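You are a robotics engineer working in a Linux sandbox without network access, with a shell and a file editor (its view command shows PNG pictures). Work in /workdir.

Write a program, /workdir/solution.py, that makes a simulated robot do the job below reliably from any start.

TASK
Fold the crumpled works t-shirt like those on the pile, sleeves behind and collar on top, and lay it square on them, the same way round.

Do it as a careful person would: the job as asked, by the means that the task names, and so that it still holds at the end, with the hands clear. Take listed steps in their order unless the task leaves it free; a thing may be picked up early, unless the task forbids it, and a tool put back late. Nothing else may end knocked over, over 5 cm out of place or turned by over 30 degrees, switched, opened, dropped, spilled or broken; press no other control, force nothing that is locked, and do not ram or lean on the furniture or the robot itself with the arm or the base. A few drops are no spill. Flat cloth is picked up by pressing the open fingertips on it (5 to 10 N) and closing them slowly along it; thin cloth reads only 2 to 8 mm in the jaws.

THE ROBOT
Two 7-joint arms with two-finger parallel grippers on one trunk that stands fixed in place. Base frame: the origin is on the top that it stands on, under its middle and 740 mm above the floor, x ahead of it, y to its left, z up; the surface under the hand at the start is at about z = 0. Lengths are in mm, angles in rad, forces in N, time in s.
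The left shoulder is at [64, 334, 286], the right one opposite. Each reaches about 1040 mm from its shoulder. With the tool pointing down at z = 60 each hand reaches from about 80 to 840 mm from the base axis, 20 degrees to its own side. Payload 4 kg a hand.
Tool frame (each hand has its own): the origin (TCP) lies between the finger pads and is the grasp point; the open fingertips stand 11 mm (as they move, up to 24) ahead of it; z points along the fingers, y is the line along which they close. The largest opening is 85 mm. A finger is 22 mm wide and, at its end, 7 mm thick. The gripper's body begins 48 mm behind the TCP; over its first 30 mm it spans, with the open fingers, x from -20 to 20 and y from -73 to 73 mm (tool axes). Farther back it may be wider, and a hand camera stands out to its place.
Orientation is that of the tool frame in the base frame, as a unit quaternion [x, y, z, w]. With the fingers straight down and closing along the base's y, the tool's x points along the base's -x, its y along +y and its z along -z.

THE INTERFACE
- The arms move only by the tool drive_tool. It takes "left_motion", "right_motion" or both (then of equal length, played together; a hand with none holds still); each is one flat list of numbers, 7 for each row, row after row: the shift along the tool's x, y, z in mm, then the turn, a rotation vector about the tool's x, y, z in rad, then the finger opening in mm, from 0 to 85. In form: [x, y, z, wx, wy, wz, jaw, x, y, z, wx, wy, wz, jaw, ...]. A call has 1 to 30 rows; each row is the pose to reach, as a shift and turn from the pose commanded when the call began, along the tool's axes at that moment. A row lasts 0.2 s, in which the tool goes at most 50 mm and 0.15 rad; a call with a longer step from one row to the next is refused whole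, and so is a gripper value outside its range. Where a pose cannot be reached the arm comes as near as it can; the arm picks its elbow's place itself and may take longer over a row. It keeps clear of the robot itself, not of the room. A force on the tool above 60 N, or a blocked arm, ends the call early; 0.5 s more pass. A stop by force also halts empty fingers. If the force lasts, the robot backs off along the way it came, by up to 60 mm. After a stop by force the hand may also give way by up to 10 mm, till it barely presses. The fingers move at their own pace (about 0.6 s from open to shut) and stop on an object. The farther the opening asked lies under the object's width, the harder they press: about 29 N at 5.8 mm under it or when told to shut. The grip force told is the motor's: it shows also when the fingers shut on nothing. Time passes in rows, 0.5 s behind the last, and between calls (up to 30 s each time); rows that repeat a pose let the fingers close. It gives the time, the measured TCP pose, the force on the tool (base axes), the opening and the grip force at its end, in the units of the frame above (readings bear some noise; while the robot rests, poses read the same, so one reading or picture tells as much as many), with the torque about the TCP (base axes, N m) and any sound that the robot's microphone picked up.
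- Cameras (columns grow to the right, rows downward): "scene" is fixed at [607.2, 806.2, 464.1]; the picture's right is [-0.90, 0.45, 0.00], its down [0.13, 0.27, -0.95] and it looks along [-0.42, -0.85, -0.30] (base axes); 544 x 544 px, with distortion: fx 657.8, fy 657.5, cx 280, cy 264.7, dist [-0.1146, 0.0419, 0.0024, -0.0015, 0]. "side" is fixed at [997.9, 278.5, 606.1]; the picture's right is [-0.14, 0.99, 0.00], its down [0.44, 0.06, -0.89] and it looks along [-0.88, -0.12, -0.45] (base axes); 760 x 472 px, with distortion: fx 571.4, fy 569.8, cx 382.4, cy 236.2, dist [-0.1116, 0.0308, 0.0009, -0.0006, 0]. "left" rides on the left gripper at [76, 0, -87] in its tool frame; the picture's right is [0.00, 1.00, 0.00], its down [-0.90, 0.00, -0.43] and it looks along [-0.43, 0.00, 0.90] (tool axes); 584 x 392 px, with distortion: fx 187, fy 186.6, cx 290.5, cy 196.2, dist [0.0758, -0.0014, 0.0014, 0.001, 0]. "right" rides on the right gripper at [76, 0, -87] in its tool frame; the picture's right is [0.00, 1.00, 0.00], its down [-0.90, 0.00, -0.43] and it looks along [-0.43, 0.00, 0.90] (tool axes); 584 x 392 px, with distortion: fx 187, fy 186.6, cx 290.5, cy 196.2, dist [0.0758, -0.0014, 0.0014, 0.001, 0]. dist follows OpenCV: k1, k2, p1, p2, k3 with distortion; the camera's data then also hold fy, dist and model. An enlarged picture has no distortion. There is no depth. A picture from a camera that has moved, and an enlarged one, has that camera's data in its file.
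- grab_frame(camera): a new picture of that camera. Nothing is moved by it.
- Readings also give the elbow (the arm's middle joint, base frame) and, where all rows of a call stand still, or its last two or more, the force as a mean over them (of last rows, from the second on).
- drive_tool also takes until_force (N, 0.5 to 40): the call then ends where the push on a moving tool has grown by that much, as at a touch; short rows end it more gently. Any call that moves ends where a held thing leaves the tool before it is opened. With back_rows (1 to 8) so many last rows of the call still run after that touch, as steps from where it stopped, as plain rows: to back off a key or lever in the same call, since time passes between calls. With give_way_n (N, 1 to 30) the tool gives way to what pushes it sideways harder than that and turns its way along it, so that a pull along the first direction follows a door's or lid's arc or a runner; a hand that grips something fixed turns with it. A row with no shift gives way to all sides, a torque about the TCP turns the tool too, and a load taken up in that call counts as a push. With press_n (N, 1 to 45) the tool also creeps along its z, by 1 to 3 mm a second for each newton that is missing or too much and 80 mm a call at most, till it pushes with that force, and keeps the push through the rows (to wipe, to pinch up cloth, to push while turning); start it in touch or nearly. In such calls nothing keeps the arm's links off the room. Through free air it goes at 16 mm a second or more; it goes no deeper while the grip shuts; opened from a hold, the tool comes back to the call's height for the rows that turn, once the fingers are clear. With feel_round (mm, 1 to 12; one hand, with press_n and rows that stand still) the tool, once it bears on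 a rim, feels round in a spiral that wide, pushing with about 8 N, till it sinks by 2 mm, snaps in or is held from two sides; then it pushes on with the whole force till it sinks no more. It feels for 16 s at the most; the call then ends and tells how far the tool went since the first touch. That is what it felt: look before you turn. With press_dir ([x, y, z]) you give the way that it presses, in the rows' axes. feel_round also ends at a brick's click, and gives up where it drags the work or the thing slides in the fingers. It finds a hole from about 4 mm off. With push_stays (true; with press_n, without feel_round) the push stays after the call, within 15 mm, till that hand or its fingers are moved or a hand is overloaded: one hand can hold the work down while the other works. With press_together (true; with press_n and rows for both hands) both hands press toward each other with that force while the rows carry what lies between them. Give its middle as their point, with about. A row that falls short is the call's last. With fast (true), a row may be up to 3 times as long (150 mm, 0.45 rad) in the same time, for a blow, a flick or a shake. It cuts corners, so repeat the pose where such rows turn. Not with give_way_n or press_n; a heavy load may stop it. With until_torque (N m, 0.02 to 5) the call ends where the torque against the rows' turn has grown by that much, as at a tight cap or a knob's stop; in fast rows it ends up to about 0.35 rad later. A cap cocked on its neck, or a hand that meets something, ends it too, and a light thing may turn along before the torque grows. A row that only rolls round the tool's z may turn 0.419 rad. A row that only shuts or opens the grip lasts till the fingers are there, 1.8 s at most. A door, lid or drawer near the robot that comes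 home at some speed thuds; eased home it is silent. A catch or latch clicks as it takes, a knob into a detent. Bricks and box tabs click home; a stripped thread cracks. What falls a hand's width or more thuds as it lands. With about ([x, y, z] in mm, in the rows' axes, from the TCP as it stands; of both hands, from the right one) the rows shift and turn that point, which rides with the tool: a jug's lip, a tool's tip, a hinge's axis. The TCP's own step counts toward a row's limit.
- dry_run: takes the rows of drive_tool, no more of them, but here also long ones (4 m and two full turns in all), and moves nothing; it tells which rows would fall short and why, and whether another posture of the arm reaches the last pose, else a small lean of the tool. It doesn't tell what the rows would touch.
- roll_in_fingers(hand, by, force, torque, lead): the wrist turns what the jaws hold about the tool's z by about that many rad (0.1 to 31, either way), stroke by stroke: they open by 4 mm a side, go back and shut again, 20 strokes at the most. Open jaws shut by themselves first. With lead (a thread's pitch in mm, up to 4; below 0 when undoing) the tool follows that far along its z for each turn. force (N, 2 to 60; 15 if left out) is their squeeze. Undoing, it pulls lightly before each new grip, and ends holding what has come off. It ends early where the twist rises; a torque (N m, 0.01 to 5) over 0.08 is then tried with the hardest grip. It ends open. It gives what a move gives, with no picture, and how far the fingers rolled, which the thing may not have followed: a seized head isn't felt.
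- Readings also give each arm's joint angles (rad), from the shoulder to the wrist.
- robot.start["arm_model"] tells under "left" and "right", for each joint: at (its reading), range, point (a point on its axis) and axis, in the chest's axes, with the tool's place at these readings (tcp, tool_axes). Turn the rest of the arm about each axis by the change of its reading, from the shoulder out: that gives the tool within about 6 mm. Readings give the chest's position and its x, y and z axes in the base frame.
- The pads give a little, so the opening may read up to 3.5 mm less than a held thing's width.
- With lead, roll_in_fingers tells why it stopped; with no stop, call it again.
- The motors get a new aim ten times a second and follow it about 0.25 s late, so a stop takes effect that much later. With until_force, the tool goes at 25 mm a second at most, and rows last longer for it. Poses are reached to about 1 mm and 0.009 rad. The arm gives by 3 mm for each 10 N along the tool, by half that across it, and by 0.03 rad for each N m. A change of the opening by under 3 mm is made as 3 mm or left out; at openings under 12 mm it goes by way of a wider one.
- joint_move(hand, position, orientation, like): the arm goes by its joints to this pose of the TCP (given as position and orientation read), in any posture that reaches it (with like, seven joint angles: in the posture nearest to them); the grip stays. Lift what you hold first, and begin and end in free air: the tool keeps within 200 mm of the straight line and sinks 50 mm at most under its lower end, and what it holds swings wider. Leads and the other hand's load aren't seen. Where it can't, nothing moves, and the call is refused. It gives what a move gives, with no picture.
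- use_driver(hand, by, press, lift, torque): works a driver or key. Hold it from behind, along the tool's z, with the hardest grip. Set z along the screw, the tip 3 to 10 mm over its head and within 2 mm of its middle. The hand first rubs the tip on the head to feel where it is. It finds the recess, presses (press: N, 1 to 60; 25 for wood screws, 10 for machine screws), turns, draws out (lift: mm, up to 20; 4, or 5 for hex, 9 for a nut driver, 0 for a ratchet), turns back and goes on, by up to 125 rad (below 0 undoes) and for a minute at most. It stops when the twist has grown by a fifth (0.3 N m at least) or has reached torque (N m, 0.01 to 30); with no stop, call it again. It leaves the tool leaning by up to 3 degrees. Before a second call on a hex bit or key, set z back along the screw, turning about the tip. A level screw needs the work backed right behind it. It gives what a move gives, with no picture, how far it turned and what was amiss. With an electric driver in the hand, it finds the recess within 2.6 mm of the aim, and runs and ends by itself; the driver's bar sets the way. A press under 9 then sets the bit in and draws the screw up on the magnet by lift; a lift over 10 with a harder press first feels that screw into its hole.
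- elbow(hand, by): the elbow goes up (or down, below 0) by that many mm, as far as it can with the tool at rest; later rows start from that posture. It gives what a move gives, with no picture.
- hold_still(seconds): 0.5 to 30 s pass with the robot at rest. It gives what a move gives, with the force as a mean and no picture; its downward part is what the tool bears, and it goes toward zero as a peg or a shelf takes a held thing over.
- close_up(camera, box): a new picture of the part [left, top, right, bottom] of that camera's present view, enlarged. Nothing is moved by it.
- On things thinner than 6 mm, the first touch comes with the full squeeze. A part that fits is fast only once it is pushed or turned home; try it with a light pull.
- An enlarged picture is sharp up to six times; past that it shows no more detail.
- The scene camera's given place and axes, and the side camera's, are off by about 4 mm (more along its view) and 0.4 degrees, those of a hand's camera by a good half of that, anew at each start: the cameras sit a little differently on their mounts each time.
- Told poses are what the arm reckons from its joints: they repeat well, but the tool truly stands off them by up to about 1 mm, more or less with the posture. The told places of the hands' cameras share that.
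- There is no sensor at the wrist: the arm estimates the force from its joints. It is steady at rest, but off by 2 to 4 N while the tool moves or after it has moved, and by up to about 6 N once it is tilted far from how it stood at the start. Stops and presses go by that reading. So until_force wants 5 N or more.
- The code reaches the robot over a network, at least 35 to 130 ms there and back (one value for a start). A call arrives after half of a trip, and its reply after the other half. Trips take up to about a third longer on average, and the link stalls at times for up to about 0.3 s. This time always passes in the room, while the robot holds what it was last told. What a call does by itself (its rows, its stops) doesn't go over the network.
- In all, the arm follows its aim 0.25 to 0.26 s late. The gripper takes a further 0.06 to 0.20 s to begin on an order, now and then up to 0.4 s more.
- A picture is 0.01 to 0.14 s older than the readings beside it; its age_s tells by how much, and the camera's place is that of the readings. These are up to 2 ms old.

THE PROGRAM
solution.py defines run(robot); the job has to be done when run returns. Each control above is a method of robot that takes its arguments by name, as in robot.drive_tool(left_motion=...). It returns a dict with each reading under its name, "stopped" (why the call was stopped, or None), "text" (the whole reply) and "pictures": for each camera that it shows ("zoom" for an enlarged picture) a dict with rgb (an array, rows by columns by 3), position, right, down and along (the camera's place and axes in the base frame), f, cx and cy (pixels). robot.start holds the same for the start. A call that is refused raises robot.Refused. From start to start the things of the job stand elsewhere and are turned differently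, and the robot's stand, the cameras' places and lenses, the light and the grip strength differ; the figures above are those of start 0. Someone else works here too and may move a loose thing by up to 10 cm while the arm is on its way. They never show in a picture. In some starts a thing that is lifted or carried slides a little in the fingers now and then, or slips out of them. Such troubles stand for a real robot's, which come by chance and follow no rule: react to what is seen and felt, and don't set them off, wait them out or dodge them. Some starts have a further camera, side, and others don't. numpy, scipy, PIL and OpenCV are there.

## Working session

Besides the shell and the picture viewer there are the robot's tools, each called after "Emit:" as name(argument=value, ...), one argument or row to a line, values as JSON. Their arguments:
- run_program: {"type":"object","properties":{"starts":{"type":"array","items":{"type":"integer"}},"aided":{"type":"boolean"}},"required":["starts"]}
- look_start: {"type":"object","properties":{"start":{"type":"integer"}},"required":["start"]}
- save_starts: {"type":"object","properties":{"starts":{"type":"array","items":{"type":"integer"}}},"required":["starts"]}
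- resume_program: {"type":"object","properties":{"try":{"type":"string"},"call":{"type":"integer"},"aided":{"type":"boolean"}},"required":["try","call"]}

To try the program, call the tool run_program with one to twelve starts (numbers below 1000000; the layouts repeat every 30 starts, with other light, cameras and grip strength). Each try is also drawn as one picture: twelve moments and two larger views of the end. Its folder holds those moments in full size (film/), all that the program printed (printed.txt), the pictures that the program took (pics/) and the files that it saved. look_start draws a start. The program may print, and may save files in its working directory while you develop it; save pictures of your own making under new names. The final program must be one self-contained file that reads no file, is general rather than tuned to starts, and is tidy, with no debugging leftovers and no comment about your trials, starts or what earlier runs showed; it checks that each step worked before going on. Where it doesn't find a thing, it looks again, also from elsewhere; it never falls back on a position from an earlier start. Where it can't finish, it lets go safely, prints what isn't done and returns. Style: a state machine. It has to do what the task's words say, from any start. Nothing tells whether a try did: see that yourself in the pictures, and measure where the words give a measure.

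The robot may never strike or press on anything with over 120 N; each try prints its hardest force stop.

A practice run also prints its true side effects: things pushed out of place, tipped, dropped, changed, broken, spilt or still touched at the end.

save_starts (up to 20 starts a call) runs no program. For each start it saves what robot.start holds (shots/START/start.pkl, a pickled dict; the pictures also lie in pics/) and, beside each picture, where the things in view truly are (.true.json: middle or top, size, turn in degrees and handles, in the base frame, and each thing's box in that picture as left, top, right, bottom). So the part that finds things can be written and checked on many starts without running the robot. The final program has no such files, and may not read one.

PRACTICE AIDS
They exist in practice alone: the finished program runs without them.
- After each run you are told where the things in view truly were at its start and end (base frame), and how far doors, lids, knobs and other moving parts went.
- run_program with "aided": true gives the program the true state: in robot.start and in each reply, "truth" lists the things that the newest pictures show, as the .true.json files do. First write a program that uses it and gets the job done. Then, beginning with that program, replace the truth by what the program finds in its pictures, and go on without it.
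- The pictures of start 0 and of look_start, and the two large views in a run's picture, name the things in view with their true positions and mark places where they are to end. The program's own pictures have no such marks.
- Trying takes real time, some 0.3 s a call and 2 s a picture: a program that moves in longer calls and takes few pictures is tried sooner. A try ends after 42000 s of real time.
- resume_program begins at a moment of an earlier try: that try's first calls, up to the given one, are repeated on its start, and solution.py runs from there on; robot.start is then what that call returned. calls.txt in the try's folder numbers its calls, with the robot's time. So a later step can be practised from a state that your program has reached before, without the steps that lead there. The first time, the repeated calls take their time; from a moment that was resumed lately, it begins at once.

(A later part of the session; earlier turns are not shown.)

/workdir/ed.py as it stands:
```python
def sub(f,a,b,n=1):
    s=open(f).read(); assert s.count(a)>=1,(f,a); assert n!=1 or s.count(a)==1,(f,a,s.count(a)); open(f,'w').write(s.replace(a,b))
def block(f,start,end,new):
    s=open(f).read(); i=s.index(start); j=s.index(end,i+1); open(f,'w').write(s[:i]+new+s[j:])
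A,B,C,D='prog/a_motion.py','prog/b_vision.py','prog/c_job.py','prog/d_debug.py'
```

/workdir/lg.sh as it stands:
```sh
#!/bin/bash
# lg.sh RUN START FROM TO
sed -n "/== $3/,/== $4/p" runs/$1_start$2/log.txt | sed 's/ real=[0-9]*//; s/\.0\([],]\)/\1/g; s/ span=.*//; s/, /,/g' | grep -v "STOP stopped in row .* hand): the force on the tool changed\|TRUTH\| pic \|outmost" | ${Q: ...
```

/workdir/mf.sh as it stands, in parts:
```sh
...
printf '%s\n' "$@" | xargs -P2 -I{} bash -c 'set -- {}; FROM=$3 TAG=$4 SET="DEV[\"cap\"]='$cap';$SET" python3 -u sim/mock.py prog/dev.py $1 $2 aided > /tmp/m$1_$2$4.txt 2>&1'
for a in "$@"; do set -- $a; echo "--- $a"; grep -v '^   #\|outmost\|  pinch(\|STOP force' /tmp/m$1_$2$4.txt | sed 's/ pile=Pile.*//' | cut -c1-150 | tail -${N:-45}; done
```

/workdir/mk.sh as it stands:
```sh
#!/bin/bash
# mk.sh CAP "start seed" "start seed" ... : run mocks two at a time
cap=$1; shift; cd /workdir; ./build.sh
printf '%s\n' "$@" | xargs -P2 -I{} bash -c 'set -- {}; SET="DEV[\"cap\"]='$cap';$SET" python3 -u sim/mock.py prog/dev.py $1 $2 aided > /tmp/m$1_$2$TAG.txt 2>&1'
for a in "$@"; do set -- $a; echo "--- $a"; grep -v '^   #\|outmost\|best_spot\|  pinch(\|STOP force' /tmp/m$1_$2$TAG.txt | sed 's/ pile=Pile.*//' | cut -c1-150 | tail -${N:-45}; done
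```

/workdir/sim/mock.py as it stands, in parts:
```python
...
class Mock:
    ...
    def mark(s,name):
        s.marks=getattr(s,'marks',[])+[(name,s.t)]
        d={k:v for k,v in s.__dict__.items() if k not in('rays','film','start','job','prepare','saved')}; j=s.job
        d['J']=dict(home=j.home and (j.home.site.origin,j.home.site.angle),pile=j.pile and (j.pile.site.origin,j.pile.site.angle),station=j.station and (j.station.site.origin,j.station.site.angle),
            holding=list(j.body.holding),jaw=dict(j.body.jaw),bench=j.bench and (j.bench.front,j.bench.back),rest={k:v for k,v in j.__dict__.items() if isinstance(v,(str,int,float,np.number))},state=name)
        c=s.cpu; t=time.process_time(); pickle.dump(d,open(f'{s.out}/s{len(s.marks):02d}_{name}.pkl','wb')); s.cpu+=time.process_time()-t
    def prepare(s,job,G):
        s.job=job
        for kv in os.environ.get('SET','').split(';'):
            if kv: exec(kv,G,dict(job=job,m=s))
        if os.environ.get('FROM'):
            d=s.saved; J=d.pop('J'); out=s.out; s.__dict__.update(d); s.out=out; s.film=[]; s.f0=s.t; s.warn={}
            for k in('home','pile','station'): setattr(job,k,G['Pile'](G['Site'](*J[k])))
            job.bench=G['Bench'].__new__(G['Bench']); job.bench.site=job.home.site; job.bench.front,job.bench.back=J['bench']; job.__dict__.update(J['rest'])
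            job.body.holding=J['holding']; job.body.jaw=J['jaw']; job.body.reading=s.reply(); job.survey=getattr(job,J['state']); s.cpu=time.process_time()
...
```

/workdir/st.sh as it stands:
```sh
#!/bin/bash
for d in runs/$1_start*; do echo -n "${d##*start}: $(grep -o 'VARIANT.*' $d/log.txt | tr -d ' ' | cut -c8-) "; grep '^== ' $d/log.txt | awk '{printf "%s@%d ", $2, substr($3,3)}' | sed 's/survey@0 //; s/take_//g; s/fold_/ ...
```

View /workdir/v/a.png

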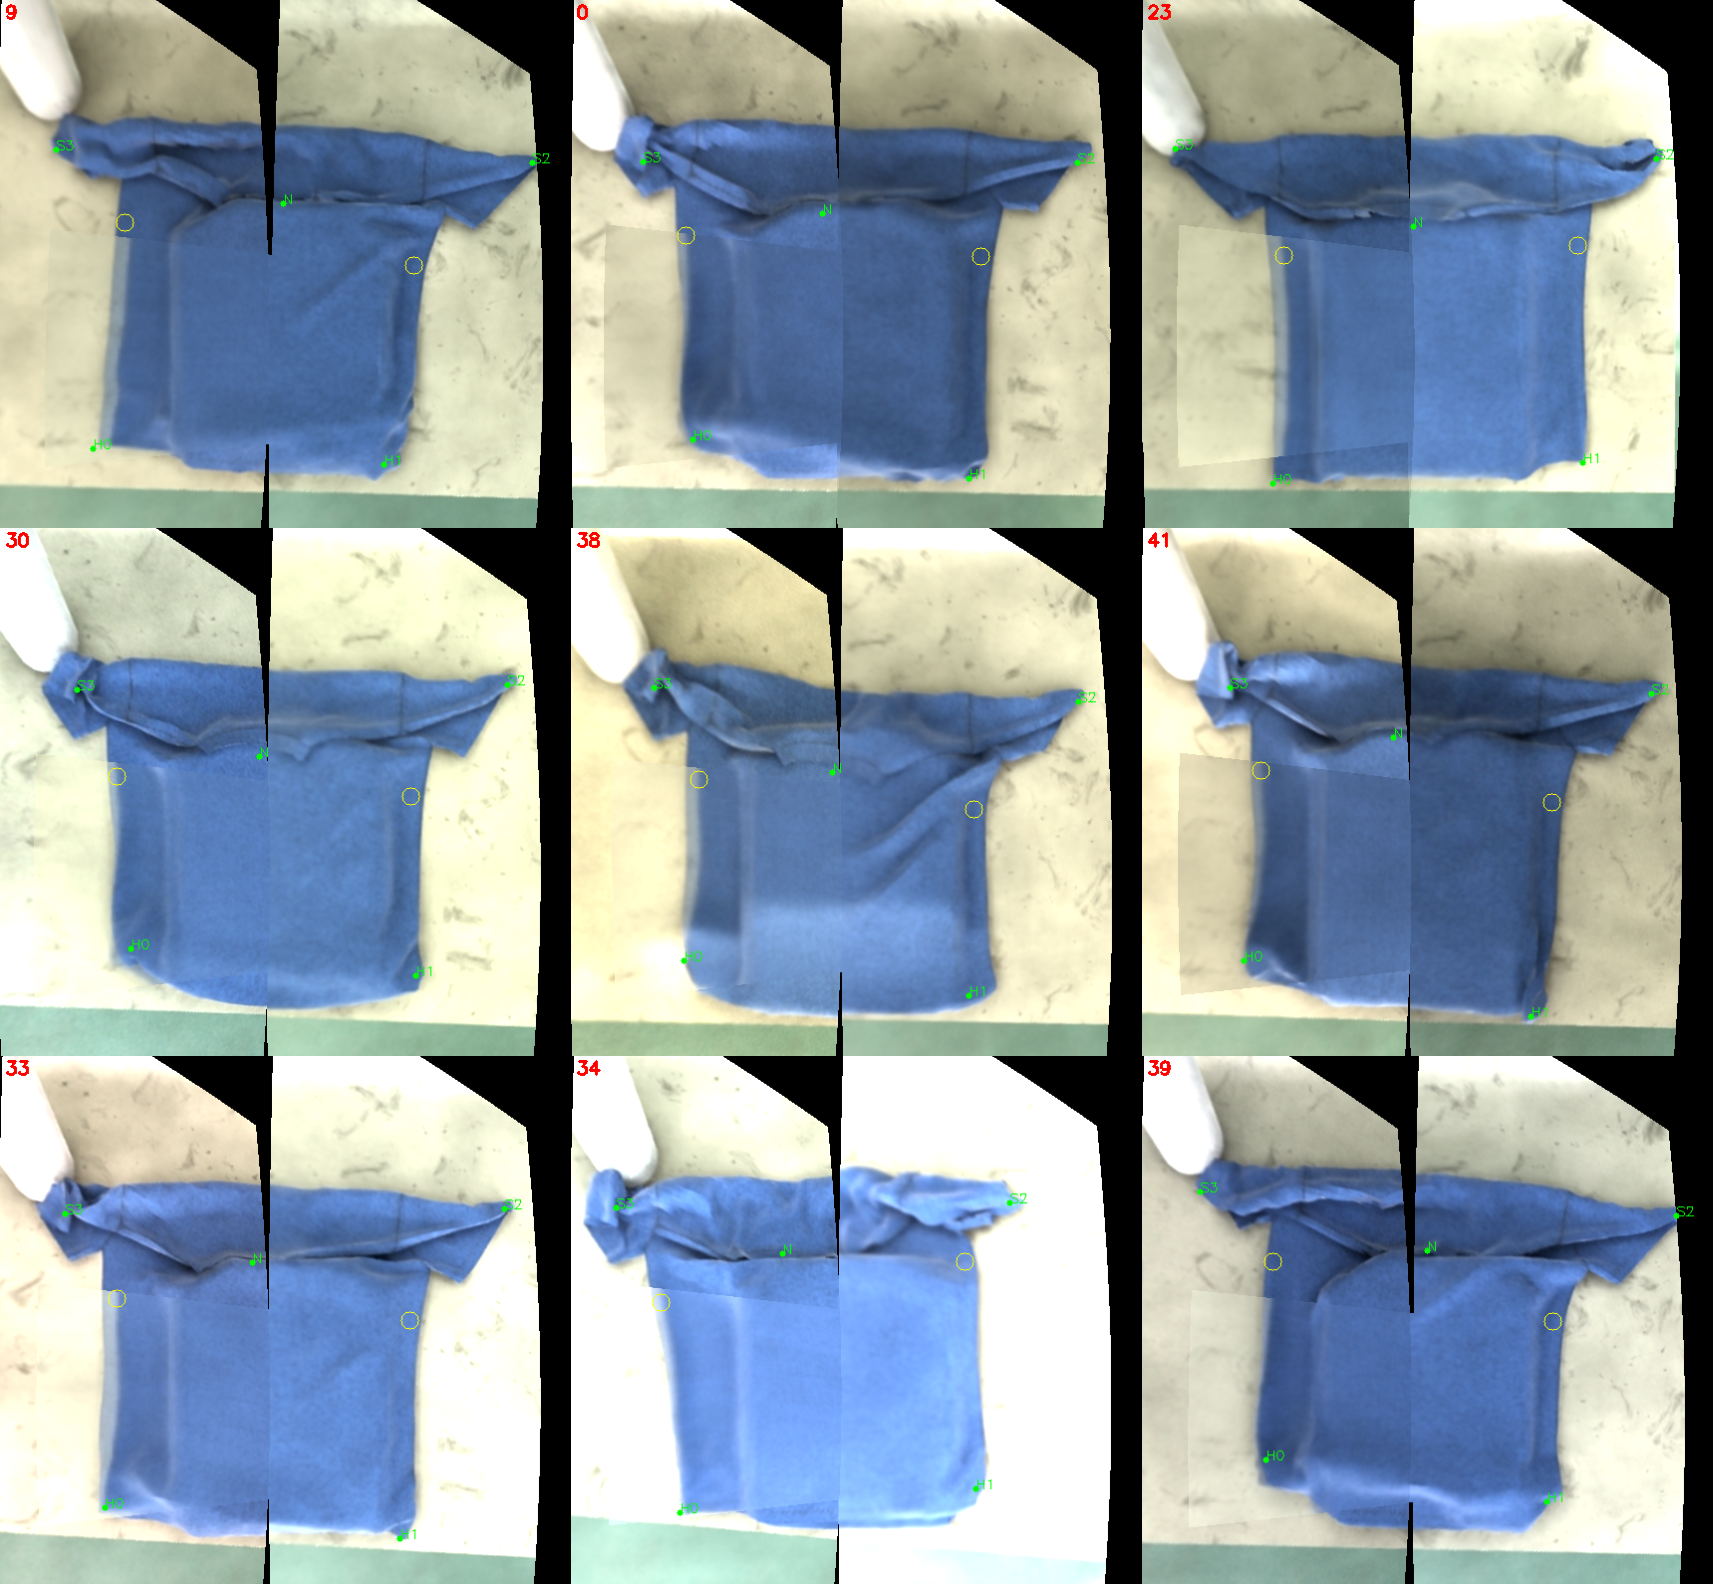

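```bash
cd /workdir; python3 - <<'EOF'
from ed import *
M='sim/mock.py'
sub(M,"if isinstance(v,(str,int,float,np.number))},state=name)","if isinstance(v,(str,int,float,np.number,tuple))},state=name,logo=j.logo and j.logo.pattern)")
sub(M,"job.__dict__.update(J['rest'])","job.__dict__.update(J['rest']); job.logo=G['Logo'].__new__(G['Logo']); job.logo.pattern=J['logo']")
EOF
N=60 ./mk.sh 260 "7 0" "23 0"
```

```text
--- 7 0
!! t=164.1 right falls short by 30 in row 0 [-3.02 -1.12 -1.81  2.02 -0.98  2.01  1.88]
Set back: the hands did not get there (None)
== recover t=164.8 span=701.4 drop=490.0 at=int64 holding=['left']
  HELD {'left': [[340, -174]]}
== take_lowest t=167.3 span=701.4 drop=490.0 at=int64 holding=['left']
  HELD {'left': [[340, -174]]}
!! t=171.1 right falls short by 21 in row 5 [-3.02 -0.93 -1.82  1.97 -0.93  1.91  1.69]
!! t=174.1 right falls short by 13 in row 0 [-3.02 -1.06 -1.76  2.   -0.97  2.01  1.82]
!! t=177.1 right falls short by 30 in row 0 [-3.02 -1.12 -1.81  2.02 -0.98  2.01  1.89]
Set back: the hands did not get there (None)
== recover t=177.8 span=701.4 drop=490.0 at=int64 holding=['left']
  HELD {'left': [[340, -174]]}
== take_lowest t=180.2 span=701.4 drop=490.0 at=int64 holding=['left']
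  HELD {'left': [[340, -174]]}
!! t=184.0 right falls short by 21 in row 5 [-3.02 -0.93 -1.82  1.97 -0.93  1.91  1.69]
!! t=187.0 right falls short by 12 in row 0 [-3.02 -1.06 -1.77  1.99 -0.97  2.01  1.82]
!! t=190.0 right falls short by 29 in row 0 [-3.02 -1.12 -1.81  2.02 -0.98  2.01  1.88]
Set back: the hands did not get there (None)
== recover t=190.7 span=701.4 drop=490.0 at=int64 holding=['left']
  HELD {'left': [[340, -174]]}
== take_lowest t=193.1 span=701.4 drop=490.0 at=int64 holding=['left']
  HELD {'left': [[340, -174]]}
!! t=196.9 right falls short by 21 in row 5 [-3.02 -0.93 -1.82  1.97 -0.93  1.91  1.69]
!! t=199.9 right falls short by 12 in row 0 [-3.02 -1.06 -1.77  2.   -0.97  2.01  1.82]
!! t=203.0 right falls short by 30 in row 0 [-3.02 -1.12 -1.81  2.02 -0.98  2.01  1.88]
Set back: the hands did not get there (None)
== recover t=203.7 span=701.4 drop=490.0 at=int64 holding=['left']
  HELD {'left': [[340, -174]]}
== take_lowest t=206.1 span=701.4 drop=490.0 at=int64 holding=['left']
  HELD {'left': [[340, -174]]}
!! t=209.9 right falls short by 21 in row 5 [-3.02 -0.93 -1.82  1.97 -0.93  1.91  1.69]
!! t=212.9 right falls short by 12 in row 0 [-3.02 -1.06 -1.76  2.   -0.97  2.01  1.82]
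!! t=215.9 right falls short by 30 in row 0 [-3.02 -1.12 -1.81  2.02 -0.98  2.01  1.88]
Set back: the hands did not get there (None)
== recover t=216.6 span=701.4 drop=490.0 at=int64 holding=['left']
  HELD {'left': [[340, -174]]}
== take_lowest t=219.1 span=701.4 drop=490.0 at=int64 holding=['left']
  HELD {'left': [[340, -174]]}
!! t=222.8 right falls short by 21 in row 5 [-3.02 -0.93 -1.82  1.97 -0.94  1.91  1.69]
!! t=225.8 right falls short by 12 in row 0 [-3.02 -1.06 -1.76  2.   -0.97  2.01  1.82]
!! t=228.9 right falls short by 30 in row 0 [-3.02 -1.12 -1.81  2.02 -0.98  2.01  1.88]
Set back: the hands did not get there (None)
== recover t=229.6 span=701.4 drop=490.0 at=int64 holding=['left']
  HELD {'left': [[340, -174]]}
== take_lowest t=232.0 span=701.4 drop=490.0 at=int64 holding=['left']
  HELD {'left': [[340, -174]]}
!! t=235.8 right falls short by 21 in row 5 [-3.02 -0.93 -1.82  1.97 -0.94  1.91  1.69]
!! t=238.8 right falls short by 12 in row 0 [-3.02 -1.06 -1.77  2.   -0.97  2.01  1.82]
!! t=241.8 right falls short by 30 in row 0 [-3.02 -1.12 -1.81  2.02 -0.98  2.01  1.88]
Set back: the hands did not get there (None)
== give_up t=242.5 span=701.4 drop=490.0 at=int64 holding=['left']
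  HELD {'left': [[340, -174]]}
== return_pile t=252.2 span=701.4 drop=490.0 at=int64 holding=[]
  HELD {}
  push_pile(Site([530.43 355.6 ],46.0), 30) -> True
== finish t=252.2 span=701.4 drop=490.0 at=int64 holding=[]
  HELD {}
Not done: the shirt is not folded and on the pile
bench -223.0 521.0 home Pile([530.43 355.6 ],46.0,289x369,39) station Pile([530.43 355.6 ],46.0,289x369,39) (0, -171) (-140, -190) ('right', 'left')
end t=255 real=199
--- 23 0
  pinch_tip(left, [310. 100.   0.], [-0.17  0.99 -0.  ]) -> None
== examine t=77.9 span=None drop=None at=None holding=['right', 'left']
  HELD {'left': [[187, -633]], 'right': [[-192, -271], [-185, -231]]}
!! t=80.1 right falls short by 7 in row 9 [-2.18 -0.62 -1.33  1.17 -0.68  2.01 -0.41]
!! t=83.1 right falls short by 10 in row 0 [-2.25 -0.53 -1.49  1.   -0.64  2.01 -0.44]
  stretch(810.0) -> 555.7
  ORACLE near [[384.  25. 487. 623.] [348. 566. 475. 133.]] drop [236.  18. 391. 114.] vision drop_one_hold truth drop_one_hold span=541 drop=None at=
== drop_one_hold t=92.8 span=540.7 drop=None at=None holding=['right', 'left']
  HELD {'left': [[187, -633]], 'right': [[-192, -271], [-185, -231]]}
== take_lowest t=96.2 span=540.7 drop=None at=None holding=['left']
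  HELD {'left': [[187, -633]]}
  hanging_length(left) -> 744.3
  pinch_tip(right, [300. -50.   0.], [-0.27 -0.96 -0.  ]) -> None
== examine t=123.5 span=540.7 drop=None at=None holding=['left', 'right']
  HELD {'left': [[187, -633]], 'right': [[-335, -156]]}
  stretch(810.0) -> 791.3
  ORACLE near [[382.  24. 503. 806.] [583. 780. 645.  23.]] drop [265.  14. 410. -12.] vision take_sleeve truth take_sleeve span=776 drop=425.0 at=120
== take_sleeve t=131.8 span=776.3 drop=425.0 at=int64 holding=['left', 'right']
  HELD {'left': [[187, -633]], 'right': [[-335, -156]]}
  pinch_tip(left, [374.88  17.5    0.  ], [0.95 0.32 0.  ]) -> None
== examine t=150.3 span=776.3 drop=425.0 at=int64 holding=['right', 'left']
  HELD {'left': [[124, -624]], 'right': [[-335, -156]]}
  stretch(810.0) -> 777.1
  ORACLE near [[340.  93. 502. 791.] [592. 736. 640.  22.]] drop [238.  80. 410. -17.] vision take_sleeve truth take_sleeve span=762 drop=410.0 at=145
== take_sleeve t=160.2 span=762.1 drop=410.0 at=int64 holding=['right', 'left']
  HELD {'left': [[124, -624]], 'right': [[-335, -156]]}
  pinch_tip(left, [365.  10.   0.], [0.91 0.41 0.  ]) -> None
== examine t=179.0 span=762.1 drop=410.0 at=int64 holding=['right', 'left']
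  HELD {'left': [[192, -610], [130, -599], [71, -635]], 'right': [[-335, -156]]}
  stretch(810.0) -> 726.7
  ORACLE near [[263.  13. 426. 710.] [595. 723. 658.  22.]] drop [195.  10. 378. -16.] vision take_sleeve truth take_sleeve span=712 drop=380.0 at=200
== take_sleeve t=190.6 span=711.7 drop=380.0 at=int64 holding=['right', 'left']
  HELD {'left': [[192, -610], [130, -599], [71, -635]], 'right': [[-335, -156]]}
  pinch_tip(left, [345.  40.   0.], [0.91 0.41 0.  ]) -> None
== examine t=207.5 span=711.7 drop=380.0 at=int64 holding=['right', 'left']
  HELD {'left': [[328, -172]], 'right': [[-335, -156]]}
  stretch(810.0) -> 685.3
  ORACLE near [[732. 457.  44. 669.] [506. 703. 694.  23.]] drop [484. 436. -42. -17.] vision spread truth spread span=670 drop=475.0 at=200
== spread t=218.8 span=670.3 drop=475.0 at=int64 holding=['right', 'left']
  HELD {'left': [[328, -172]], 'right': [[-335, -156]]}
== fold_across t=230.3 span=670.3 drop=475.0 at=int64 holding=[]
  HELD {}
  find_seams((View, View), Site([581.83 165.92],46.0)) -> ([233.32 238.31   0.  ], [513.79 497.12   0.  ])
  stretch(455.0) -> 454.7
== fold_sides t=248.6 span=670.3 drop=475.0 at=int64 holding=[]
  HELD {}
  find(View, Site([380.28 165.92],46.0), surface) -> Site([430.4  131.98],48.3)
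  find_side_fold(View, Site([498.26  52.01],46.0)) -> (-134.5, -46.0)
== inspect t=276.0 span=670.3 drop=475.0 at=int64 holding=[]
  HELD {}
  find(View, Site([458.82 284.69],46.0), 67.0) -> Site([434.36 229.72],50.6)
  creases(<7455>) -> 0.061
  flaws(View) -> (the shirt lies askew on the pile, the shirt sticks out over the pile)
To be folded again: the shirt lies askew on the pile; the shirt sticks out over the pile
== lift_off t=279.9 span=670.3 drop=475.0 at=int64 holding=[]
  HELD {}
== take_lowest t=292.4 span=670.3 drop=475.0 at=int64 holding=['right']
CAPPED
bench -223.0 521.0 home Pile([459.18 284.35],46.0,290x369,39) station Pile([459.18 284.35],46.0,290x369,39) (0, -171) (-140, -190) ('right', 'left')
end t=293 real=394
```

```bash
cd /workdir; grep -v 'outmost\|best_spot\|  pinch(\|STOP force\| pic \|HELD' /tmp/m7_0.txt | sed 's/ pile=Pile.*//; s/ real=[0-9]*//; s/\.0\([],]\)/\1/g; s/, /,/g' | cut -c1-190 | sed -n '18,125p'
```

```text
   #21 drive 17  t=34.7 | l [426,464,330] w85.0 F[0,-1,-1] q[-0.4,0.2,0,1.5,-0,1.5,0.4] | r [247,-18,439] w85.0 F[-1,-2,1] q[0.4,0.2,-0.8,1.2,0.1,1.8,1.2]
   #26 drive 15  t=38.8 | r [429,30,270] w85.0 F[-1,-1,-2] q[0.6,0.5,-0.3,1.2,0.1,1.4,-0.6]
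   #28 drive 7  t=40.9 | r [389,24,11] w45.0 F[1,2,0] q[0.7,0.8,-0.1,1.7,0.1,0.7,-1.1]
   #29 drive 6 {'press_n': 7} t=42.7 | r [389,24,-1] w45.0 F[1,1,5] q[0.7,0.8,-0.1,1.7,0.1,0.6,-1.1]
   #30 drive 3 {'press_n': 7} t=44.9 | r [389,24,2] w4.5 F[-1,2,7] q[0.7,0.8,-0.1,1.7,0.1,0.6,-1.1]
  pinch_tip(right,[410.86  22.86   0.  ],[0.95 0.3  0.  ]) -> None
== place_pile t=44.9 span=None drop=None at=None holding=['right']
   #31 drive 28  t=51.3 | l [426,464,330] w85.0 F[-1,-1,-1] q[-0.4,0.2,0,1.5,-0,1.5,0.4] | r [360,-50,847] w4.5 F[0,-1,-2] q[1,-0.5,0.1,2,-0.2,-0.6,-0.5]
   #32 drive 6  t=53.1 | l [512,337,420] w85.0 F[0,0,0] q[-0,0.4,0,1,-0,1.8,-0.8]
  refit(View,False) -> Pile([529.38 355.23],46.2,289x368,39)
  push_pile(Site([530.43 355.6 ],46.0),24) -> True
== take_lowest t=53.1 span=None drop=None at=None holding=['right']
   #34 drive 7  t=55.3 | l [427,463,331] w85.0 F[-1,0,0] q[-0.4,0.2,-0,1.5,0,1.5,0.3] | r [360,-50,850] w4.5 F[-1,-1,-2] q[1,-0.5,0.1,2,-0.2,-0.6,-0.5]
   #35 drive 7  t=57.4 | l [360,331,130] w85.0 F[0,1,0] q[-0.8,0.7,-0.1,2,-0.6,1.2,1.2]
  hanging_length(right) -> 785.1
   #37 drive 7  t=59.5 | l [426,464,329] w85.0 F[-1,0,0] q[-0.4,0.2,0,1.5,-0,1.5,0.4]
   #38 drive 16  t=63.9 | r [323,328,870] w4.5 F[0,-1,-1] q[-1.6,-0.4,-2,0.6,-1,0.8,-0.8]
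   #39 drive 15  t=67.5 | r [416,-214,516] w4.5 F[0,0,-1] q[-1.9,-0.3,-1.7,1,-0.4,1.9,-1.3]
   #40 elbow 0 {'hand': 'right','by': 30.637937532001843} t=69.7 | r [420,-215,516] w4.5 F[0,1,-1] q[-1.9,-0.4,-1.3,1,-0.6,2,-1.1] elbow [109,-160,668] ideal [  91. -320.  706.]
   #41 drive 9  t=72.1 | l [347,190,270] w85.0 F[0,1,0] q[0.2,0.1,-0.3,1.8,0,1.2,-1.7]
   #43 drive 8  t=74.4 | l [351,82,11] w45.0 F[0,0,1] q[0.5,0.6,-0.2,2.1,0.3,0.5,-2]
   #44 drive 6 {'press_n': 7} t=76.2 | l [351,82,-1] w45.0 F[1,0,5] q[0.5,0.7,-0.2,2.1,0.3,0.4,-2]
   #45 drive 3 {'press_n': 7} t=78.4 | l [351,82,2] w4.2 F[0,0,6] q[0.5,0.7,-0.2,2.1,0.3,0.4,-2]
  pinch_tip(left,[350. 170.   0.],[-0.17  0.99 -0.  ]) -> None
== examine t=78.4 span=None drop=None at=None holding=['right','left']
   #47 drive 15  t=82.2 | l [400,338,567] w4.2 F[1,-3,0] q[-0.2,-0.1,-0.1,1,-0,1.8,-0.7] | r [398,-258,569] w4.5 F[0,3,-1] q[-1.6,-0.2,-1.2,1,-0.4,1.9,-0.6]
   #48 elbow 0 {'hand': 'right','by': 25.379604161651173} t=84.4 | r [399,-258,570] w4.5 F[0,3,-2] q[-1.7,-0.3,-1.1,1,-0.6,2,-0.5] elbow [74,-188,682] ideal [  40. -334.  706.]
   #49 drive 6 {'until_force': 6} t=88.8 | l [399,430,567] w4.2 F[0,-8,0] q[-0.3,-0,0.1,1,-0.1,1.8,-0.4] | r [397,-349,570] w4.5 F[1,8,-1] q[-1.8,-0.2,-1.1,1,-0.5,1.9,-0.3]
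  stretch(810.0) -> 779.8
  ORACLE near [[353.  37. 541. 801.] [581. 799. 684.  31.]] drop [245. -29. 463. -17.] vision take_sleeve truth take_sleeve span=765 drop=450.0 at=105
== take_sleeve t=88.8 span=764.8 drop=450.0 at=int64 holding=['right','left']
   #51 drive 4  t=90.5 | l [445,378,480] w4.2 F[0,-7,0] q[-0.2,0.2,-0,1.1,0,1.8,-0.7] | r [445,-387,480] w4.5 F[0,6,-1] q[-2.5,-0.4,-1.7,1,-0.4,1.9,-0.2]
   #52 drive 19  t=94.9 | l [215,327,70] w4.2 F[-1,-2,-1] q[-0.1,0.4,-0.1,2.4,0.1,0.7,-0.9] | r [230,-288,300] w4.5 F[0,2,-1] q[-1.4,-0.7,-0.7,2,-0.4,1.6,0]
   #53 drive 1  t=96.3 | l [215,327,70] w50.0 F[0,0,0] q[-0.1,0.4,-0.1,2.4,0.1,0.7,-0.9]
   #54 drive 3  t=97.5 | l [215,327,189] w50.0 F[-1,1,0] q[-0.1,0,-0.2,2.2,0,1.2,-0.8]
   #55 drive 7  t=99.5 | l [433,109,270] w85.0 F[1,1,0] q[0.3,0.3,-0.4,1.5,0.1,1.3,-1.1]
   #57 drive 7  t=101.7 | l [341,98,11] w45.0 F[-1,0,1] q[0.5,0.6,-0.2,2.1,0.4,0.4,-1.5]
   #58 drive 6 {'press_n': 7} t=103.5 | l [341,98,-1] w45.0 F[0,0,5] q[0.5,0.7,-0.2,2.1,0.4,0.4,-1.5]
   #59 drive 3 {'press_n': 7} t=105.6 | l [341,98,2] w4.2 F[0,0,5] q[0.5,0.6,-0.2,2.1,0.4,0.4,-1.5]
  pinch_tip(left,[415. 100.   0.],[0.91 0.41 0.  ]) -> None
== examine t=105.6 span=764.8 drop=450.0 at=int64 holding=['right','left']
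   #61 drive 15  t=109.4 | l [400,289,567] w4.2 F[1,-2,0] q[-0.1,-0.1,-0.2,1,-0,1.8,-0.9] | r [401,-210,570] w4.5 F[1,2,-1] q[-1.7,-0.3,-1.1,1,-0.6,2,-0.6]
   #62 elbow 0 {'hand': 'right','by': 41.87106957913909} t=111.6 | r [402,-210,571] w4.5 F[1,1,0] q[-1.7,-0.4,-1.1,1,-0.6,2,-0.6] elbow [70,-181,679] ideal [  55. -332.  707.]
   #63 drive 8 {'until_force': 6} t=116.7 | l [399,398,568] w4.2 F[0,-8,0] q[-0.3,-0.1,0.1,1,-0.1,1.8,-0.5] | r [401,-318,570] w4.5 F[1,7,-1] q[-1.8,-0.2,-1.1,1,-0.5,2,-0.4]
  stretch(810.0) -> 716.4
  ORACLE near [[771. 519.  31. 727.] [511. 759. 726.  32.]] drop [493. 498. -27. -24.] vision spread truth spread span=701 drop=490.0 at=105
== spread t=116.7 span=701.4 drop=490.0 at=int64 holding=['right','left']
   #65 drive 14  t=120.2 | l [903,483,569] w4.2 F[-6,-5,0] q[-0.2,0.7,0.1,0.6,-0.1,0.8,-0.6] | r [417,-23,569] w4.5 F[4,6,-2] q[-1.9,-0.4,-1.8,0.7,-0.7,2,0.4]
   #66 elbow 0 {'hand': 'right','by': 38.64665081322528} t=122.4 | r [426,-21,572] w4.5 F[3,5,-1] q[-1.9,-0.5,-1.5,0.7,-0.9,2,0.5] elbow [109,-145,661] ideal [ 136. -264.  695.]
!! t=122.6 right falls short by 8 in row 0 [-1.89 -0.46 -1.62  0.7  -0.81  2.01  0.51]
   #67 drive 19  t=123.3 | l [902,483,549] w4.2 F[-6,-4,-1] q[-0.2,0.7,0.1,0.6,-0.1,0.8,-0.6] | r [420,-22,550] w4.5 F[3,4,-2] q[-1.9,-0.5,-1.6,0.7,-0.8,2,0.5]
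   #68 elbow 0 {'hand': 'right','by': 48.99709252668481} t=125.5 | r [428,-20,552] w4.5 F[5,2,-2] q[-1.9,-0.5,-1.5,0.7,-0.9,2,0.5] elbow [111,-134,655] ideal [ 141. -260.  693.]
!! t=125.6 right falls short by 11 in row 0 [-1.89 -0.48 -1.65  0.74 -0.78  2.01  0.53]
   #69 drive 18  t=126.3 | l [903,483,529] w4.2 F[-4,-5,-1] q[-0.2,0.7,0.1,0.6,-0.1,0.8,-0.6] | r [420,-22,530] w4.5 F[7,5,0] q[-1.9,-0.5,-1.6,0.7,-0.8,2,0.5]
   #70 elbow 0 {'hand': 'right','by': 50.891665914214855} t=128.5 | r [428,-20,532] w4.5 F[5,2,-1] q[-1.9,-0.5,-1.6,0.7,-0.8,2,0.5] elbow [114,-127,650] ideal [ 147. -255.  691.]
   #71 drive 17  t=132.5 | l [503,730,75] w4.2 F[1,0,0] q[-0.2,1.2,0.4,0.9,0.3,1.4,-0.5] | r [136,362,77] w4.5 F[1,1,0] q[-1.6,-1.2,-2.2,1.3,-1.7,1.5,0.5]
Set back: the hands did not get there (None)
== recover t=132.5 span=701.4 drop=490.0 at=int64 holding=['right','left']
   #72 drive 1  t=133.9 | r [136,362,77] w50.0 F[0,1,0] q[-1.6,-1.2,-2.2,1.3,-1.7,1.5,0.5]
!! t=134.6 left vs robot -11
!! t=134.6 right vs robot -11
!! t=134.7 left vs robot -29
!! t=134.7 right vs robot -29
!! t=134.8 left vs robot -45
!! t=134.8 right vs robot -45
   #73 drive 4  t=135.3 | r [136,362,249] w50.0 F[1,1,0] q[-1.6,-1,-2.1,1.1,-1.6,1.6,0.2]
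== take_lowest t=135.3 span=701.4 drop=490.0 at=int64 holding=['left']
!! t=136.3 left vs robot -55
!! t=136.3 right vs robot -55
   #74 drive 30  t=142.4 | l [371,50,818] w4.2 F[-1,0,-2] q[0.7,-0.3,-0,1.2,-0.1,1,-0.7] | r [427,-463,332] w85.0 F[0,1,0] q[-2.6,-0.5,-1.6,1.5,-0.5,1.6,0.9]
   #75 drive 7  t=144.5 | l [369,51,849] w4.2 F[1,-1,-1] q[0.8,-0.5,0,2,-0.1,-0.5,-0.6] | r [426,-464,330] w85.0 F[1,1,-1] q[-2.6,-0.5,-1.6,1.5,-0.5,1.6,0.9]
!! t=145.4 right falls short by 10 in row 4 [-3.02 -0.71 -1.91  1.91 -0.85  1.73  1.45]
   #76 drive 7  t=146.1 | r [380,-358,188] w85.0 F[0,0,1] q[-3,-0.7,-1.9,1.9,-0.8,1.7,1.4]
   #77 elbow 0 {'hand': 'right','by': 85.53982087233499} t=148.3 | r [380,-358,187] w85.0 F[1,0,1] q[-2.9,-1,-1.6,1.9,-0.9,2,1.7] elbow [400,-251,521] ideal [ 196. -426.  673.]
!! t=148.4 right falls short by 6 in row 0 [-3.02 -1.02 -1.71  1.97 -0.96  2.01  1.76]
   #78 drive 2  t=149.1 | r [370,-338,158] w85.0 F[-1,-1,0] q[-3,-1,-1.7,2,-1,2,1.8]
   #79 elbow 0 {'hand': 'right','by': 166.25416416852136} t=151.3 | r [370,-338,157] w85.0 F[-1,-1,0] q[-3,-1,-1.7,2,-1,2,1.8] elbow [418,-275,500] ideal [ 225. -456.  652.]
!! t=151.4 right falls short by 16 in row 0 [-3.02 -1.07 -1.76  2.   -0.97  2.01  1.82]
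   #80 drive 2  t=152.1 | r [363,-318,141] w85.0 F[0,1,1] q[-3,-1.1,-1.8,2,-1,2,1.8]
Set back: the hands did not get there (None)
== recover t=152.1 span=701.4 drop=490.0 at=int64 holding=['left']
   #81 drive 1  t=153.3 | r [363,-318,141] w50.0 F[2,0,0] q[-3,-1.1,-1.8,2,-1,2,1.8]
   #82 drive 3  t=154.6 | r [364,-319,248] w50.0 F[1,0,1] q[-3,-0.7,-1.8,1.9,-0.8,2,1.5]
== take_lowest t=154.6 span=701.4 drop=490.0 at=int64 holding=['left']
   #83 drive 7  t=157.0 | l [371,50,850] w4.2 F[0,-1,-3] q[0.8,-0.4,0,2,-0.1,-0.5,-0.6] | r [426,-463,331] w85.0 F[-1,0,0] q[-2.6,-0.7,-1.4,1.5,-0.7,1.8,1.2]
!! t=158.1 right falls short by 20 in row 5 [-3.02 -0.94 -1.81  1.97 -0.94  1.92  1.69]
   #84 drive 7  t=158.8 | r [370,-330,159] w85.0 F[0,0,0] q[-3,-0.9,-1.8,2,-0.9,1.9,1.7]
   #85 elbow 0 {'hand': 'right','by': 135.98071456331036} t=161.0 | r [370,-330,158] w85.0 F[0,1,-1] q[-3,-1,-1.7,2,-1,2,1.8] elbow [416,-267,501] ideal [ 228. -452.  652.]
!! t=161.1 right falls short by 13 in row 0 [-3.02 -1.06 -1.76  2.   -0.97  2.01  1.82]
   #86 drive 2  t=161.8 | r [364,-318,142] w85.0 F[0,0,1] q[-3,-1.1,-1.8,2,-1,2,1.8]
   #87 elbow 0 {'hand': 'right','by': 168.05952266710847} t=164.0 | r [363,-318,141] w85.0 F[0,0,1] q[-3,-1.1,-1.8,2,-1,2,1.8] elbow [427,-274,484] ideal [ 246. -466.  638.]
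!! t=164.1 right falls short by 30 in row 0 [-3.02 -1.12 -1.81  2.02 -0.98  2.01  1.88]
   #88 drive 1  t=164.8 | r [354,-302,123] w85.0 F[0,0,-1] q[-3,-1.1,-1.8,2,-1,2,1.9]
Set back: the hands did not get there (None)
== recover t=164.8 span=701.4 drop=490.0 at=int64 holding=['left']
   #89 drive 1  t=166.1 | r [354,-301,122] w50.0 F[2,0,1] q[-3,-1.1,-1.8,2,-1,2,1.9]
   #90 drive 3  t=167.3 | r [354,-303,248] w50.0 F[0,1,-1] q[-3,-0.7,-1.8,1.9,-0.8,2,1.5]
== take_lowest t=167.3 span=701.4 drop=490.0 at=int64 holding=['left']
   #91 drive 8  t=169.9 | l [371,50,850] w4.2 F[0,-2,-2] q[0.8,-0.4,0,2,-0.1,-0.5,-0.6] | r [426,-463,331] w85.0 F[1,0,1] q[-2.6,-0.7,-1.4,1.5,-0.7,1.8,1.1]
!! t=171.1 right falls short by 21 in row 5 [-3.02 -0.93 -1.82  1.97 -0.93  1.91  1.69]
   #92 drive 7  t=171.8 | r [370,-329,159] w85.0 F[1,0,0] q[-3,-0.9,-1.8,2,-0.9,1.9,1.7]
   #93 elbow 0 {'hand': 'right','by': 134.05899168860856} t=174.0 | r [369,-329,158] w85.0 F[1,0,0] q[-3,-1,-1.7,2,-1,2,1.8] elbow [416,-266,501] ideal [ 228. -452.  652.]
!! t=174.1 right falls short by 13 in row 0 [-3.02 -1.06 -1.76  2.   -0.97  2.01  1.82]
   #94 drive 2  t=174.8 | r [363,-317,142] w85.0 F[0,0,2] q[-3,-1.1,-1.8,2,-1,2,1.8]
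   #95 elbow 0 {'hand': 'right','by': 168.121884309635} t=177.0 | r [363,-318,141] w85.0 F[-1,1,0] q[-3,-1.1,-1.8,2,-1,2,1.8] elbow [427,-274,484] ideal [ 246. -466.  638.]
!! t=177.1 right falls short by 30 in row 0 [-3.02 -1.12 -1.81  2.02 -0.98  2.01  1.89]
   #96 drive 1  t=177.8 | r [354,-302,123] w85.0 F[0,0,0] q[-3,-1.1,-1.8,2,-1,2,1.9]
Set back: the hands did not get there (None)
```

```bash
cd /workdir; W=175 ./lg.sh 013 37 pick_up take_sleeve | grep -v "pinch(\|text:" | head -50; diff <(sed -n '/def take_lowest/,/def examine/p' prog_013/c_job.py) <(sed -n '/def take_lowest/,/def examine/p' prog/c_job.py)
```

```text
== pick_up t=46.7
  best_spot(<lambda>) -> ([280.   0.   0.],[1. 0. 0.])
   #21 drive 17  t=50.7 | l [426,464,330] w85.2 F[0,-1,-1] q[-0.4,0.2,0,1.5,0,1.5,0.4] | r [298,-18,442] w85.2 F[-2,-1,0] q[0.5,0.3,-0.7,1.1,0.2,1.8,1.3]
   #26 drive 15  t=54.6 | r [354,56,270] w85.2 F[-1,-1,0] q[0.8,0.5,-0.2,1.3,0.1,1.4,-0.7]
   #28 drive 7  t=56.6 | r [316,50,9] w45.2 F[-2,1,1] q[0.9,0.7,-0.2,1.8,0.2,0.6,-0.9]
   #29 drive 6 {'press_n': 7} t=58.4 | r [316,51,1] w45.6 F[-2,0,6] q[0.9,0.7,-0.2,1.8,0.2,0.6,-0.9]
   #30 drive 3 {'press_n': 7} t=60.5 | r [317,53,4] w8.1 F[-2,0,8] q[0.9,0.7,-0.2,1.8,0.2,0.6,-0.9]
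  pinch_tip(right,[335.04  49.03   0.  ],[0.95 0.3  0.  ]) -> [334.84  54.39   0.  ]
== take_lowest t=60.5
  best_spot(<lambda>,[-0.9 -1.  -1.1 -1.2 -1.3 -1.4 -1.5 -1.6]) -> ([350. 170.   0.],[ 0.17 -0.99  0.  ])
   #31 drive 21  t=65.6 | l [426,464,330] w85.2 F[0,-1,-1] q[-0.4,0.2,0,1.5,-0,1.4,0.4] | r [349,185,845] w7.2 F[-1,-1,-3] q[1,0.2,-0.2,0.6,0.1,1.1,-1.1]
   #33 drive 6  t=67.4 | r [323,327,850] w7.2 F[-2,-1,-2] q[1.1,0.3,-0.2,0.6,0.1,0.8,-1.2]
   #34 drive 8  t=69.5 | l [552,629,129] w85.2 F[0,-1,-1] q[-0.7,1.1,-0.1,0.5,-0.2,1.8,1.3]
  hanging_length(right) -> 720.2
   #36 drive 7  t=71.9 | l [427,462,330] w85.2 F[1,1,-1] q[-0.4,0.2,-0,1.5,0,1.4,0.3] | r [323,329,805] w7.2 F[-2,-2,-3] q[1.1,0.3,-0.2,0.6,0.1,0.9,-1.2]
   #37 drive 14  t=75.2 | r [416,-214,448] w6.4 F[-1,-1,-1] q[0.4,0.2,0.1,1.1,-0,1.8,-1.7]
   #39 drive 9  t=78.0 | l [346,189,270] w85.2 F[0,-1,1] q[0.5,0.1,0,1.8,0,1.2,-1.7]
   #41 drive 8  t=80.2 | l [417,113,11] w45.2 F[0,0,0] q[0.5,0.7,0,2,-0,0.5,-1.7]
   #42 drive 6 {'press_n': 7} t=82.0 | l [417,112,4] w45.6 F[0,-1,6] q[0.5,0.7,0,2,-0,0.5,-1.7]
   #43 drive 3 {'press_n': 7} t=85.0 | l [419,112,7] w7.2 F[1,0,8] q[0.5,0.7,0,2,-0,0.5,-1.7]
  pinch_tip(left,[350. 170.   0.],[-0.17  0.99 -0.  ]) -> [408.9  132.59   0.  ]
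== examine t=85.0
  best_spot(margins,<-0>) -> ([390.  30.   0.],[ 1. -0.  0.])
   #45 drive 14  t=89.4 | l [394,304,565] w6.8 F[0,-1,-2] q[0.3,-0.1,0.2,1.1,0,1.8,-0.9] | r [389,-244,570] w6.4 F[-1,-1,0] q[0.4,-0.1,0.1,1,0,1.8,-1.1]
   #47 drive 7 {'until_force': 6} t=92.4 | l [394,353,564] w6.8 F[0,-5,0] q[0.2,-0.1,0.3,1.1,-0,1.8,-0.7] | r [389,-291,571] w6.4 F[-1,4,-1] q[0.3,-0.1,0.2,1.1,-0,1.8,-0.9]
  stretch(810.0) -> 643.9
  ORACLE near [[236. 114. 579. 649.] [518. 699. 634.  19.]] drop [168.  94. 509.  10.] vision drop_one_hold truth drop_one_hold
== drop_one_hold t=92.4
  best_spot(<lambda>) -> ([310.   0.   0.],[1. 0. 0.])
   #49 drive 7  t=95.2 | l [311,31,568] w6.8 F[1,-1,0] q[0.6,0.1,-0.4,0.9,0,1.8,-1.7] | r [310,-242,570] w6.4 F[-1,-1,-1] q[0.3,-0.3,-0,1.2,0,1.8,-1.1]
   #50 drive 1  t=96.3 | r [310,-242,569] w49.7 F[-2,-1,0] q[0.3,-0.3,-0,1.2,0,1.8,-1.1]
== take_lowest t=96.3
  best_spot(<lambda>,[0.9 1.  1.1 1.2 1.3 1.4 1.5 1.6]) -> ([310.  20.   0.],[0.36 0.93 0.  ])
   #51 drive 24  t=102.9 | l [306,11,850] w5.2 F[-4,0,-2] q[1.3,-0.5,0.2,2.1,-0.2,-0.7,-0.5] | r [426,-463,329] w85.2 F[-2,0,0] q[0.1,0.2,0.6,1.5,-0.1,1.5,0.5]
   #53 drive 12  t=106.7 | l [252,-129,850] w4.8 F[-2,1,-2] q[0.2,0.1,-1.1,0.6,0.1,1.3,-1.2]
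   #55 drive 8  t=108.9 | r [428,-466,129] w85.2 F[-1,-1,-2] q[-0.5,1,0.3,1.2,-0.5,1.9,1.4]
  hanging_length(left) -> 650.1
   #57 drive 8  t=111.9 | l [251,-130,736] w4.8 F[-3,0,-2] q[0.6,0.2,-1,0.5,0.4,1.6,-1.3] | r [427,-464,330] w85.2 F[-1,-1,0] q[0.1,0.2,0.6,1.5,-0.1,1.5,0.5]
   #58 drive 14  t=116.3 | l [454,381,378] w4.4 F[2,-1,0] q[-0.5,0.2,-0.5,1.3,0.1,1.6,-1.2]
   #60 elbow 0 {'hand': 'right','by': 16.645550924689246} t=117.2 | r [427,-464,330] w85.2 F[-1,-1,0] q[0.1,0.2,0.6,1.5,-0.1,1.5,0.5] elbow [145.1,-326.9,698.1] ideal [ 133. -
   #61 drive 11  t=120.8 | r [303,1,270] w85.2 F[-1,0,-1] q[1,0.3,0.1,1.6,-0,1.3,-1.7]
   #64 drive 7  t=123.6 | r [308,-18,11] w45.2 F[-1,0,0] q[0.9,0.6,0.1,2,-0.1,0.5,-1.6]
   #65 drive 6 {'press_n': 7} t=125.4 | r [308,-18,3] w45.6 F[-1,-2,6] q[0.9,0.7,0.1,2,-0.1,0.5,-1.6]
   #66 drive 3 {'press_n': 7} t=127.3 | r [309,-16,5] w4.0 F[-1,-1,8] q[0.9,0.7,0.1,2,-0.1,0.5,-1.6]
  pinch_tip(right,[310.  20.   0.],[-0.36 -0.93 -0.  ]) -> [307.96 -38.74   0.  ]
== examine t=127.3
  best_spot(margins,<-0>) -> ([390.  30.   0.],[ 1. -0.  0.])
   #68 drive 15  t=131.1 | l [390,313,570] w4.4 F[0,-2,-2] q[-0.5,-0.1,-0.5,1,-0.1,1.8,-0.8] | r [390,-252,567] w4.0 F[-1,-1,-2] q[0.6,-0.1,0.3,1.1,0.1,1.8,-1.1]
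   #70 drive 7 {'until_force': 6} t=134.1 | l [391,363,570] w4.4 F[1,-5,-2] q[-0.6,-0.1,-0.3,1,-0.1,1.8,-0.6] | r [390,-302,566] w4.0 F[-2,4,0] q[0.6,-0.1,0.4,1.1,0,1.8,-0.9]
  stretch(810.0) -> 664.5
5a6,7
>         self.hang_up(holder)
>         hung = min(self.hanging_length(holder), Shirt.DIAGONAL + 50)
7c9
<             self.room(points, self.station), self.room(points + 130 * way, self.station), self.reach(taker, points) + 70,
---
>             self.room(points), self.room(points + 130 * way), self.reach(taker, points) + 70,
10,19c12,14
<             SIDE[holder] * np.arange(0.9, 1.7, 0.1))
<         start = self.facing(holder, spot - 160 * way + self.HANG_HEIGHT * UP, AHEAD)
<         aside = start + pose(150 * way, 0)
<         body.move({holder: [self.raised(holder, 200), aside - pose(300 * UP, 0), aside], taker: [self.raised(taker, 200), self.waiting(taker)]}, jaw=85)
<         if length(self.pile.site.origin - self.station.site.origin) > 35:
<             self.push_pile(self.station.site)
<             body.move({taker: [self.waiting(taker)]})
<         body.move({holder: [start]}, step=25)
<         hung = min(self.hanging_length(holder), Shirt.DIAGONAL + 50)
<         body.move({holder: [pose(at_height(start, hung + 85), start[3])], taker: [self.waiting(taker)]})
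---
>             SIDE[holder] * np.arange(0.9, 2.0, 0.1))
>         body.move({taker: [self.waiting(taker)]})
>         body.move({holder: [self.facing(holder, spot - 160 * way + (hung + 85) * UP, AHEAD)]}, step=30, rest=2)
23c18
<         return self.examine
---
>         return self.drop_one_hold if self.rough_hold else self.examine
```

```bash
cd /workdir; cat src/base0.py | sed -n 1,70p; grep -h " | r " runs/013_start*/log.txt | grep -o "| r .*" | grep -o "q\[.*\]" | python3 -c "
import sys,re,numpy as np
Q=np.array([[float(x) for x in re.findall(r'-?\d+\.?\d*',l)[:7]] for l in sys.stdin])
print(len(Q),Q.min(0),Q.max(0),(abs(Q[:,2])>1).mean())"
```

```text
import time, pickle
import numpy as np, cv2
from scipy.spatial.transform import Rotation as Rot, Slerp
A=np.array
def unit(v): v=A(v,float); return v/np.linalg.norm(v)
def frame(z,y):
    z=unit(z); y=A(y,float); y=unit(y-z*(y@z)); return np.column_stack([np.cross(y,z),y,z])
def down(yaw=0.): return frame([0,0,-1],[-np.sin(yaw),np.cos(yaw),0])
def aim(az,pitch,roll=0.):
    """tool pointing toward azimuth az, pitch from straight down (0) to level (pi/2); jaws close level at roll 0"""
    return Rot.from_euler('z',az).as_matrix()@Rot.from_euler('y',-pitch).as_matrix()@down()@Rot.from_euler('z',roll).as_matrix()
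def rodr(a,t):
    K=A([[0,-a[2],a[1]],[a[2],0,-a[0]],[-a[1],a[0],0]]); return np.eye(3)+np.sin(t)*K+(1-np.cos(t))*K@K
class Arm:
    def __init__(s,m,chest):
        s.q0=A(m['at']); s.lo,s.hi=A(m['range']).T; s.P=A(m['point'])+chest; s.ax=A([unit(a) for a in m['axis']])
        s.tcp=A(m['tcp'])+chest; u,_,v=np.linalg.svd(A(m['tool_axes']).T); s.R0=u@v
    def fk(s,q):
        R=np.eye(3); t=np.zeros(3); P=[]; W=[]
        for i in range(7):
            P.append(R@s.P[i]+t); W.append(R@s.ax[i]); Q=rodr(s.ax[i],q[i]-s.q0[i]); t=t+R@(s.P[i]-Q@s.P[i]); R=R@Q
        return R@s.tcp+t,R@s.R0,A(P),A(W)
    def ik(s,p,R,q,up=True,n=60):
        q=A(q,float)
        for it in range(n):
            t,Rc,P,W=s.fk(q); e=np.r_[(p-t)/300,Rot.from_matrix(R@Rc.T).as_rotvec()]
            J=np.vstack([np.cross(W,t-P).T/300,W.T]); Ji=J.T@np.linalg.inv(J@J.T+2e-3*np.eye(6)); dq=Ji@e
            if up and it<n-15: g=np.zeros(7); g[2]=-.3*q[2]; dq+=g-Ji@(J@g)
            elif np.abs(e).max()<2e-3: break
            q=np.clip(q+dq*min(1,.4/max(1e-9,np.abs(dq).max())),s.lo+.03,s.hi-.03)
        return q,np.linalg.norm(e)
    def best(s,p,R):
        d=A(p)-s.P[1]; az=np.arctan2(d[1],d[0])*s.ax[0][2]; out=[]
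        for q7 in(-2,0,2):
            for q6 in (1.,-1.):
                q,e=s.ik(A(p,float),R,[az,.4,0,1.5,0,q6,q7]); out.append((e*100+abs(q[2])+.5*abs(q[4])+.1*abs(q[6]),q,e))
        return min(out,key=lambda o:o[0])[1:]
class Bot:
    def __init__(s,robot):
        s.r=robot; s.last=robot.start; s.jaw={'left':85.,'right':85.}; s.n=0; s.t0=time.time(); s.pics={}
        if 'arm_model' in robot.start: s.arm={h:Arm(robot.start['arm_model'][h],A(robot.start['chest position'])) for h in s.jaw}
        s.truth=robot.start.get('truth',[])
    def pose(s,h): return A(s.last[h+'_position'],float),Rot.from_quat(s.last[h+'_orientation']).as_matrix()
    def shirt(s):
        return [t for t in (s.last.get('truth') or s.truth) if t['name']=='works t-shirt'][0]
    def log(s,tag):
        d=s.last
        print(f"{tag} t={d['time']} real={time.time()-s.t0:.0f} L={d['left_position']} w={d['left_width']} F={d['left_ft_force']} R={d['right_position']} w={d['right_width']} F={d['right_ft_force']} stop={d['stopped']}")
        for l in d['text'].split('\n'):
            if not l.startswith(('time','left','right','chest','truth')): print('    text:',l[:300])
        for t in d.get('truth',[]) or []:
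            if t['name']=='works t-shirt': print('   ',t['own_corners'],t['neck'],t['lies_open'])
    def rows(s,paths,**kw):
        n=max(len(p) for p in paths.values())
        for i in range(0,n,30):
            a={}
            for h,p in paths.items():
                p0,R0=s.pose(h); out=[]
                for k in range(i,min(n,i+30)):
                    q,R,j=p[min(k,len(p)-1)]
                    out+=list(R0.T@(q-p0))+list(Rot.from_matrix(R0.T@R).as_rotvec())+[j]
                    s.jaw[h]=j
                a[h+'_motion']=[float(x) for x in out]
            s.last=s.r.drive_tool(**a,**kw)
            if s.last['stopped']: print('STOP',s.last['stopped']); break
        return s.last
    def go(s,step=45.,turn=.135,jaw={},nmin=1,kw={},**ways):
        cur={h:s.pose(h) for h in ways}; paths={h:[] for h in ways}
        for k in range(max(len(w) for w in ways.values())):
            tg={}
527 [-0.6 -0.4 -1.3  0.4 -0.7 -0.1 -2.6] [1.8 1.4 1.2 2.2 0.7 2.  2.5] 0.003795066413662239
```

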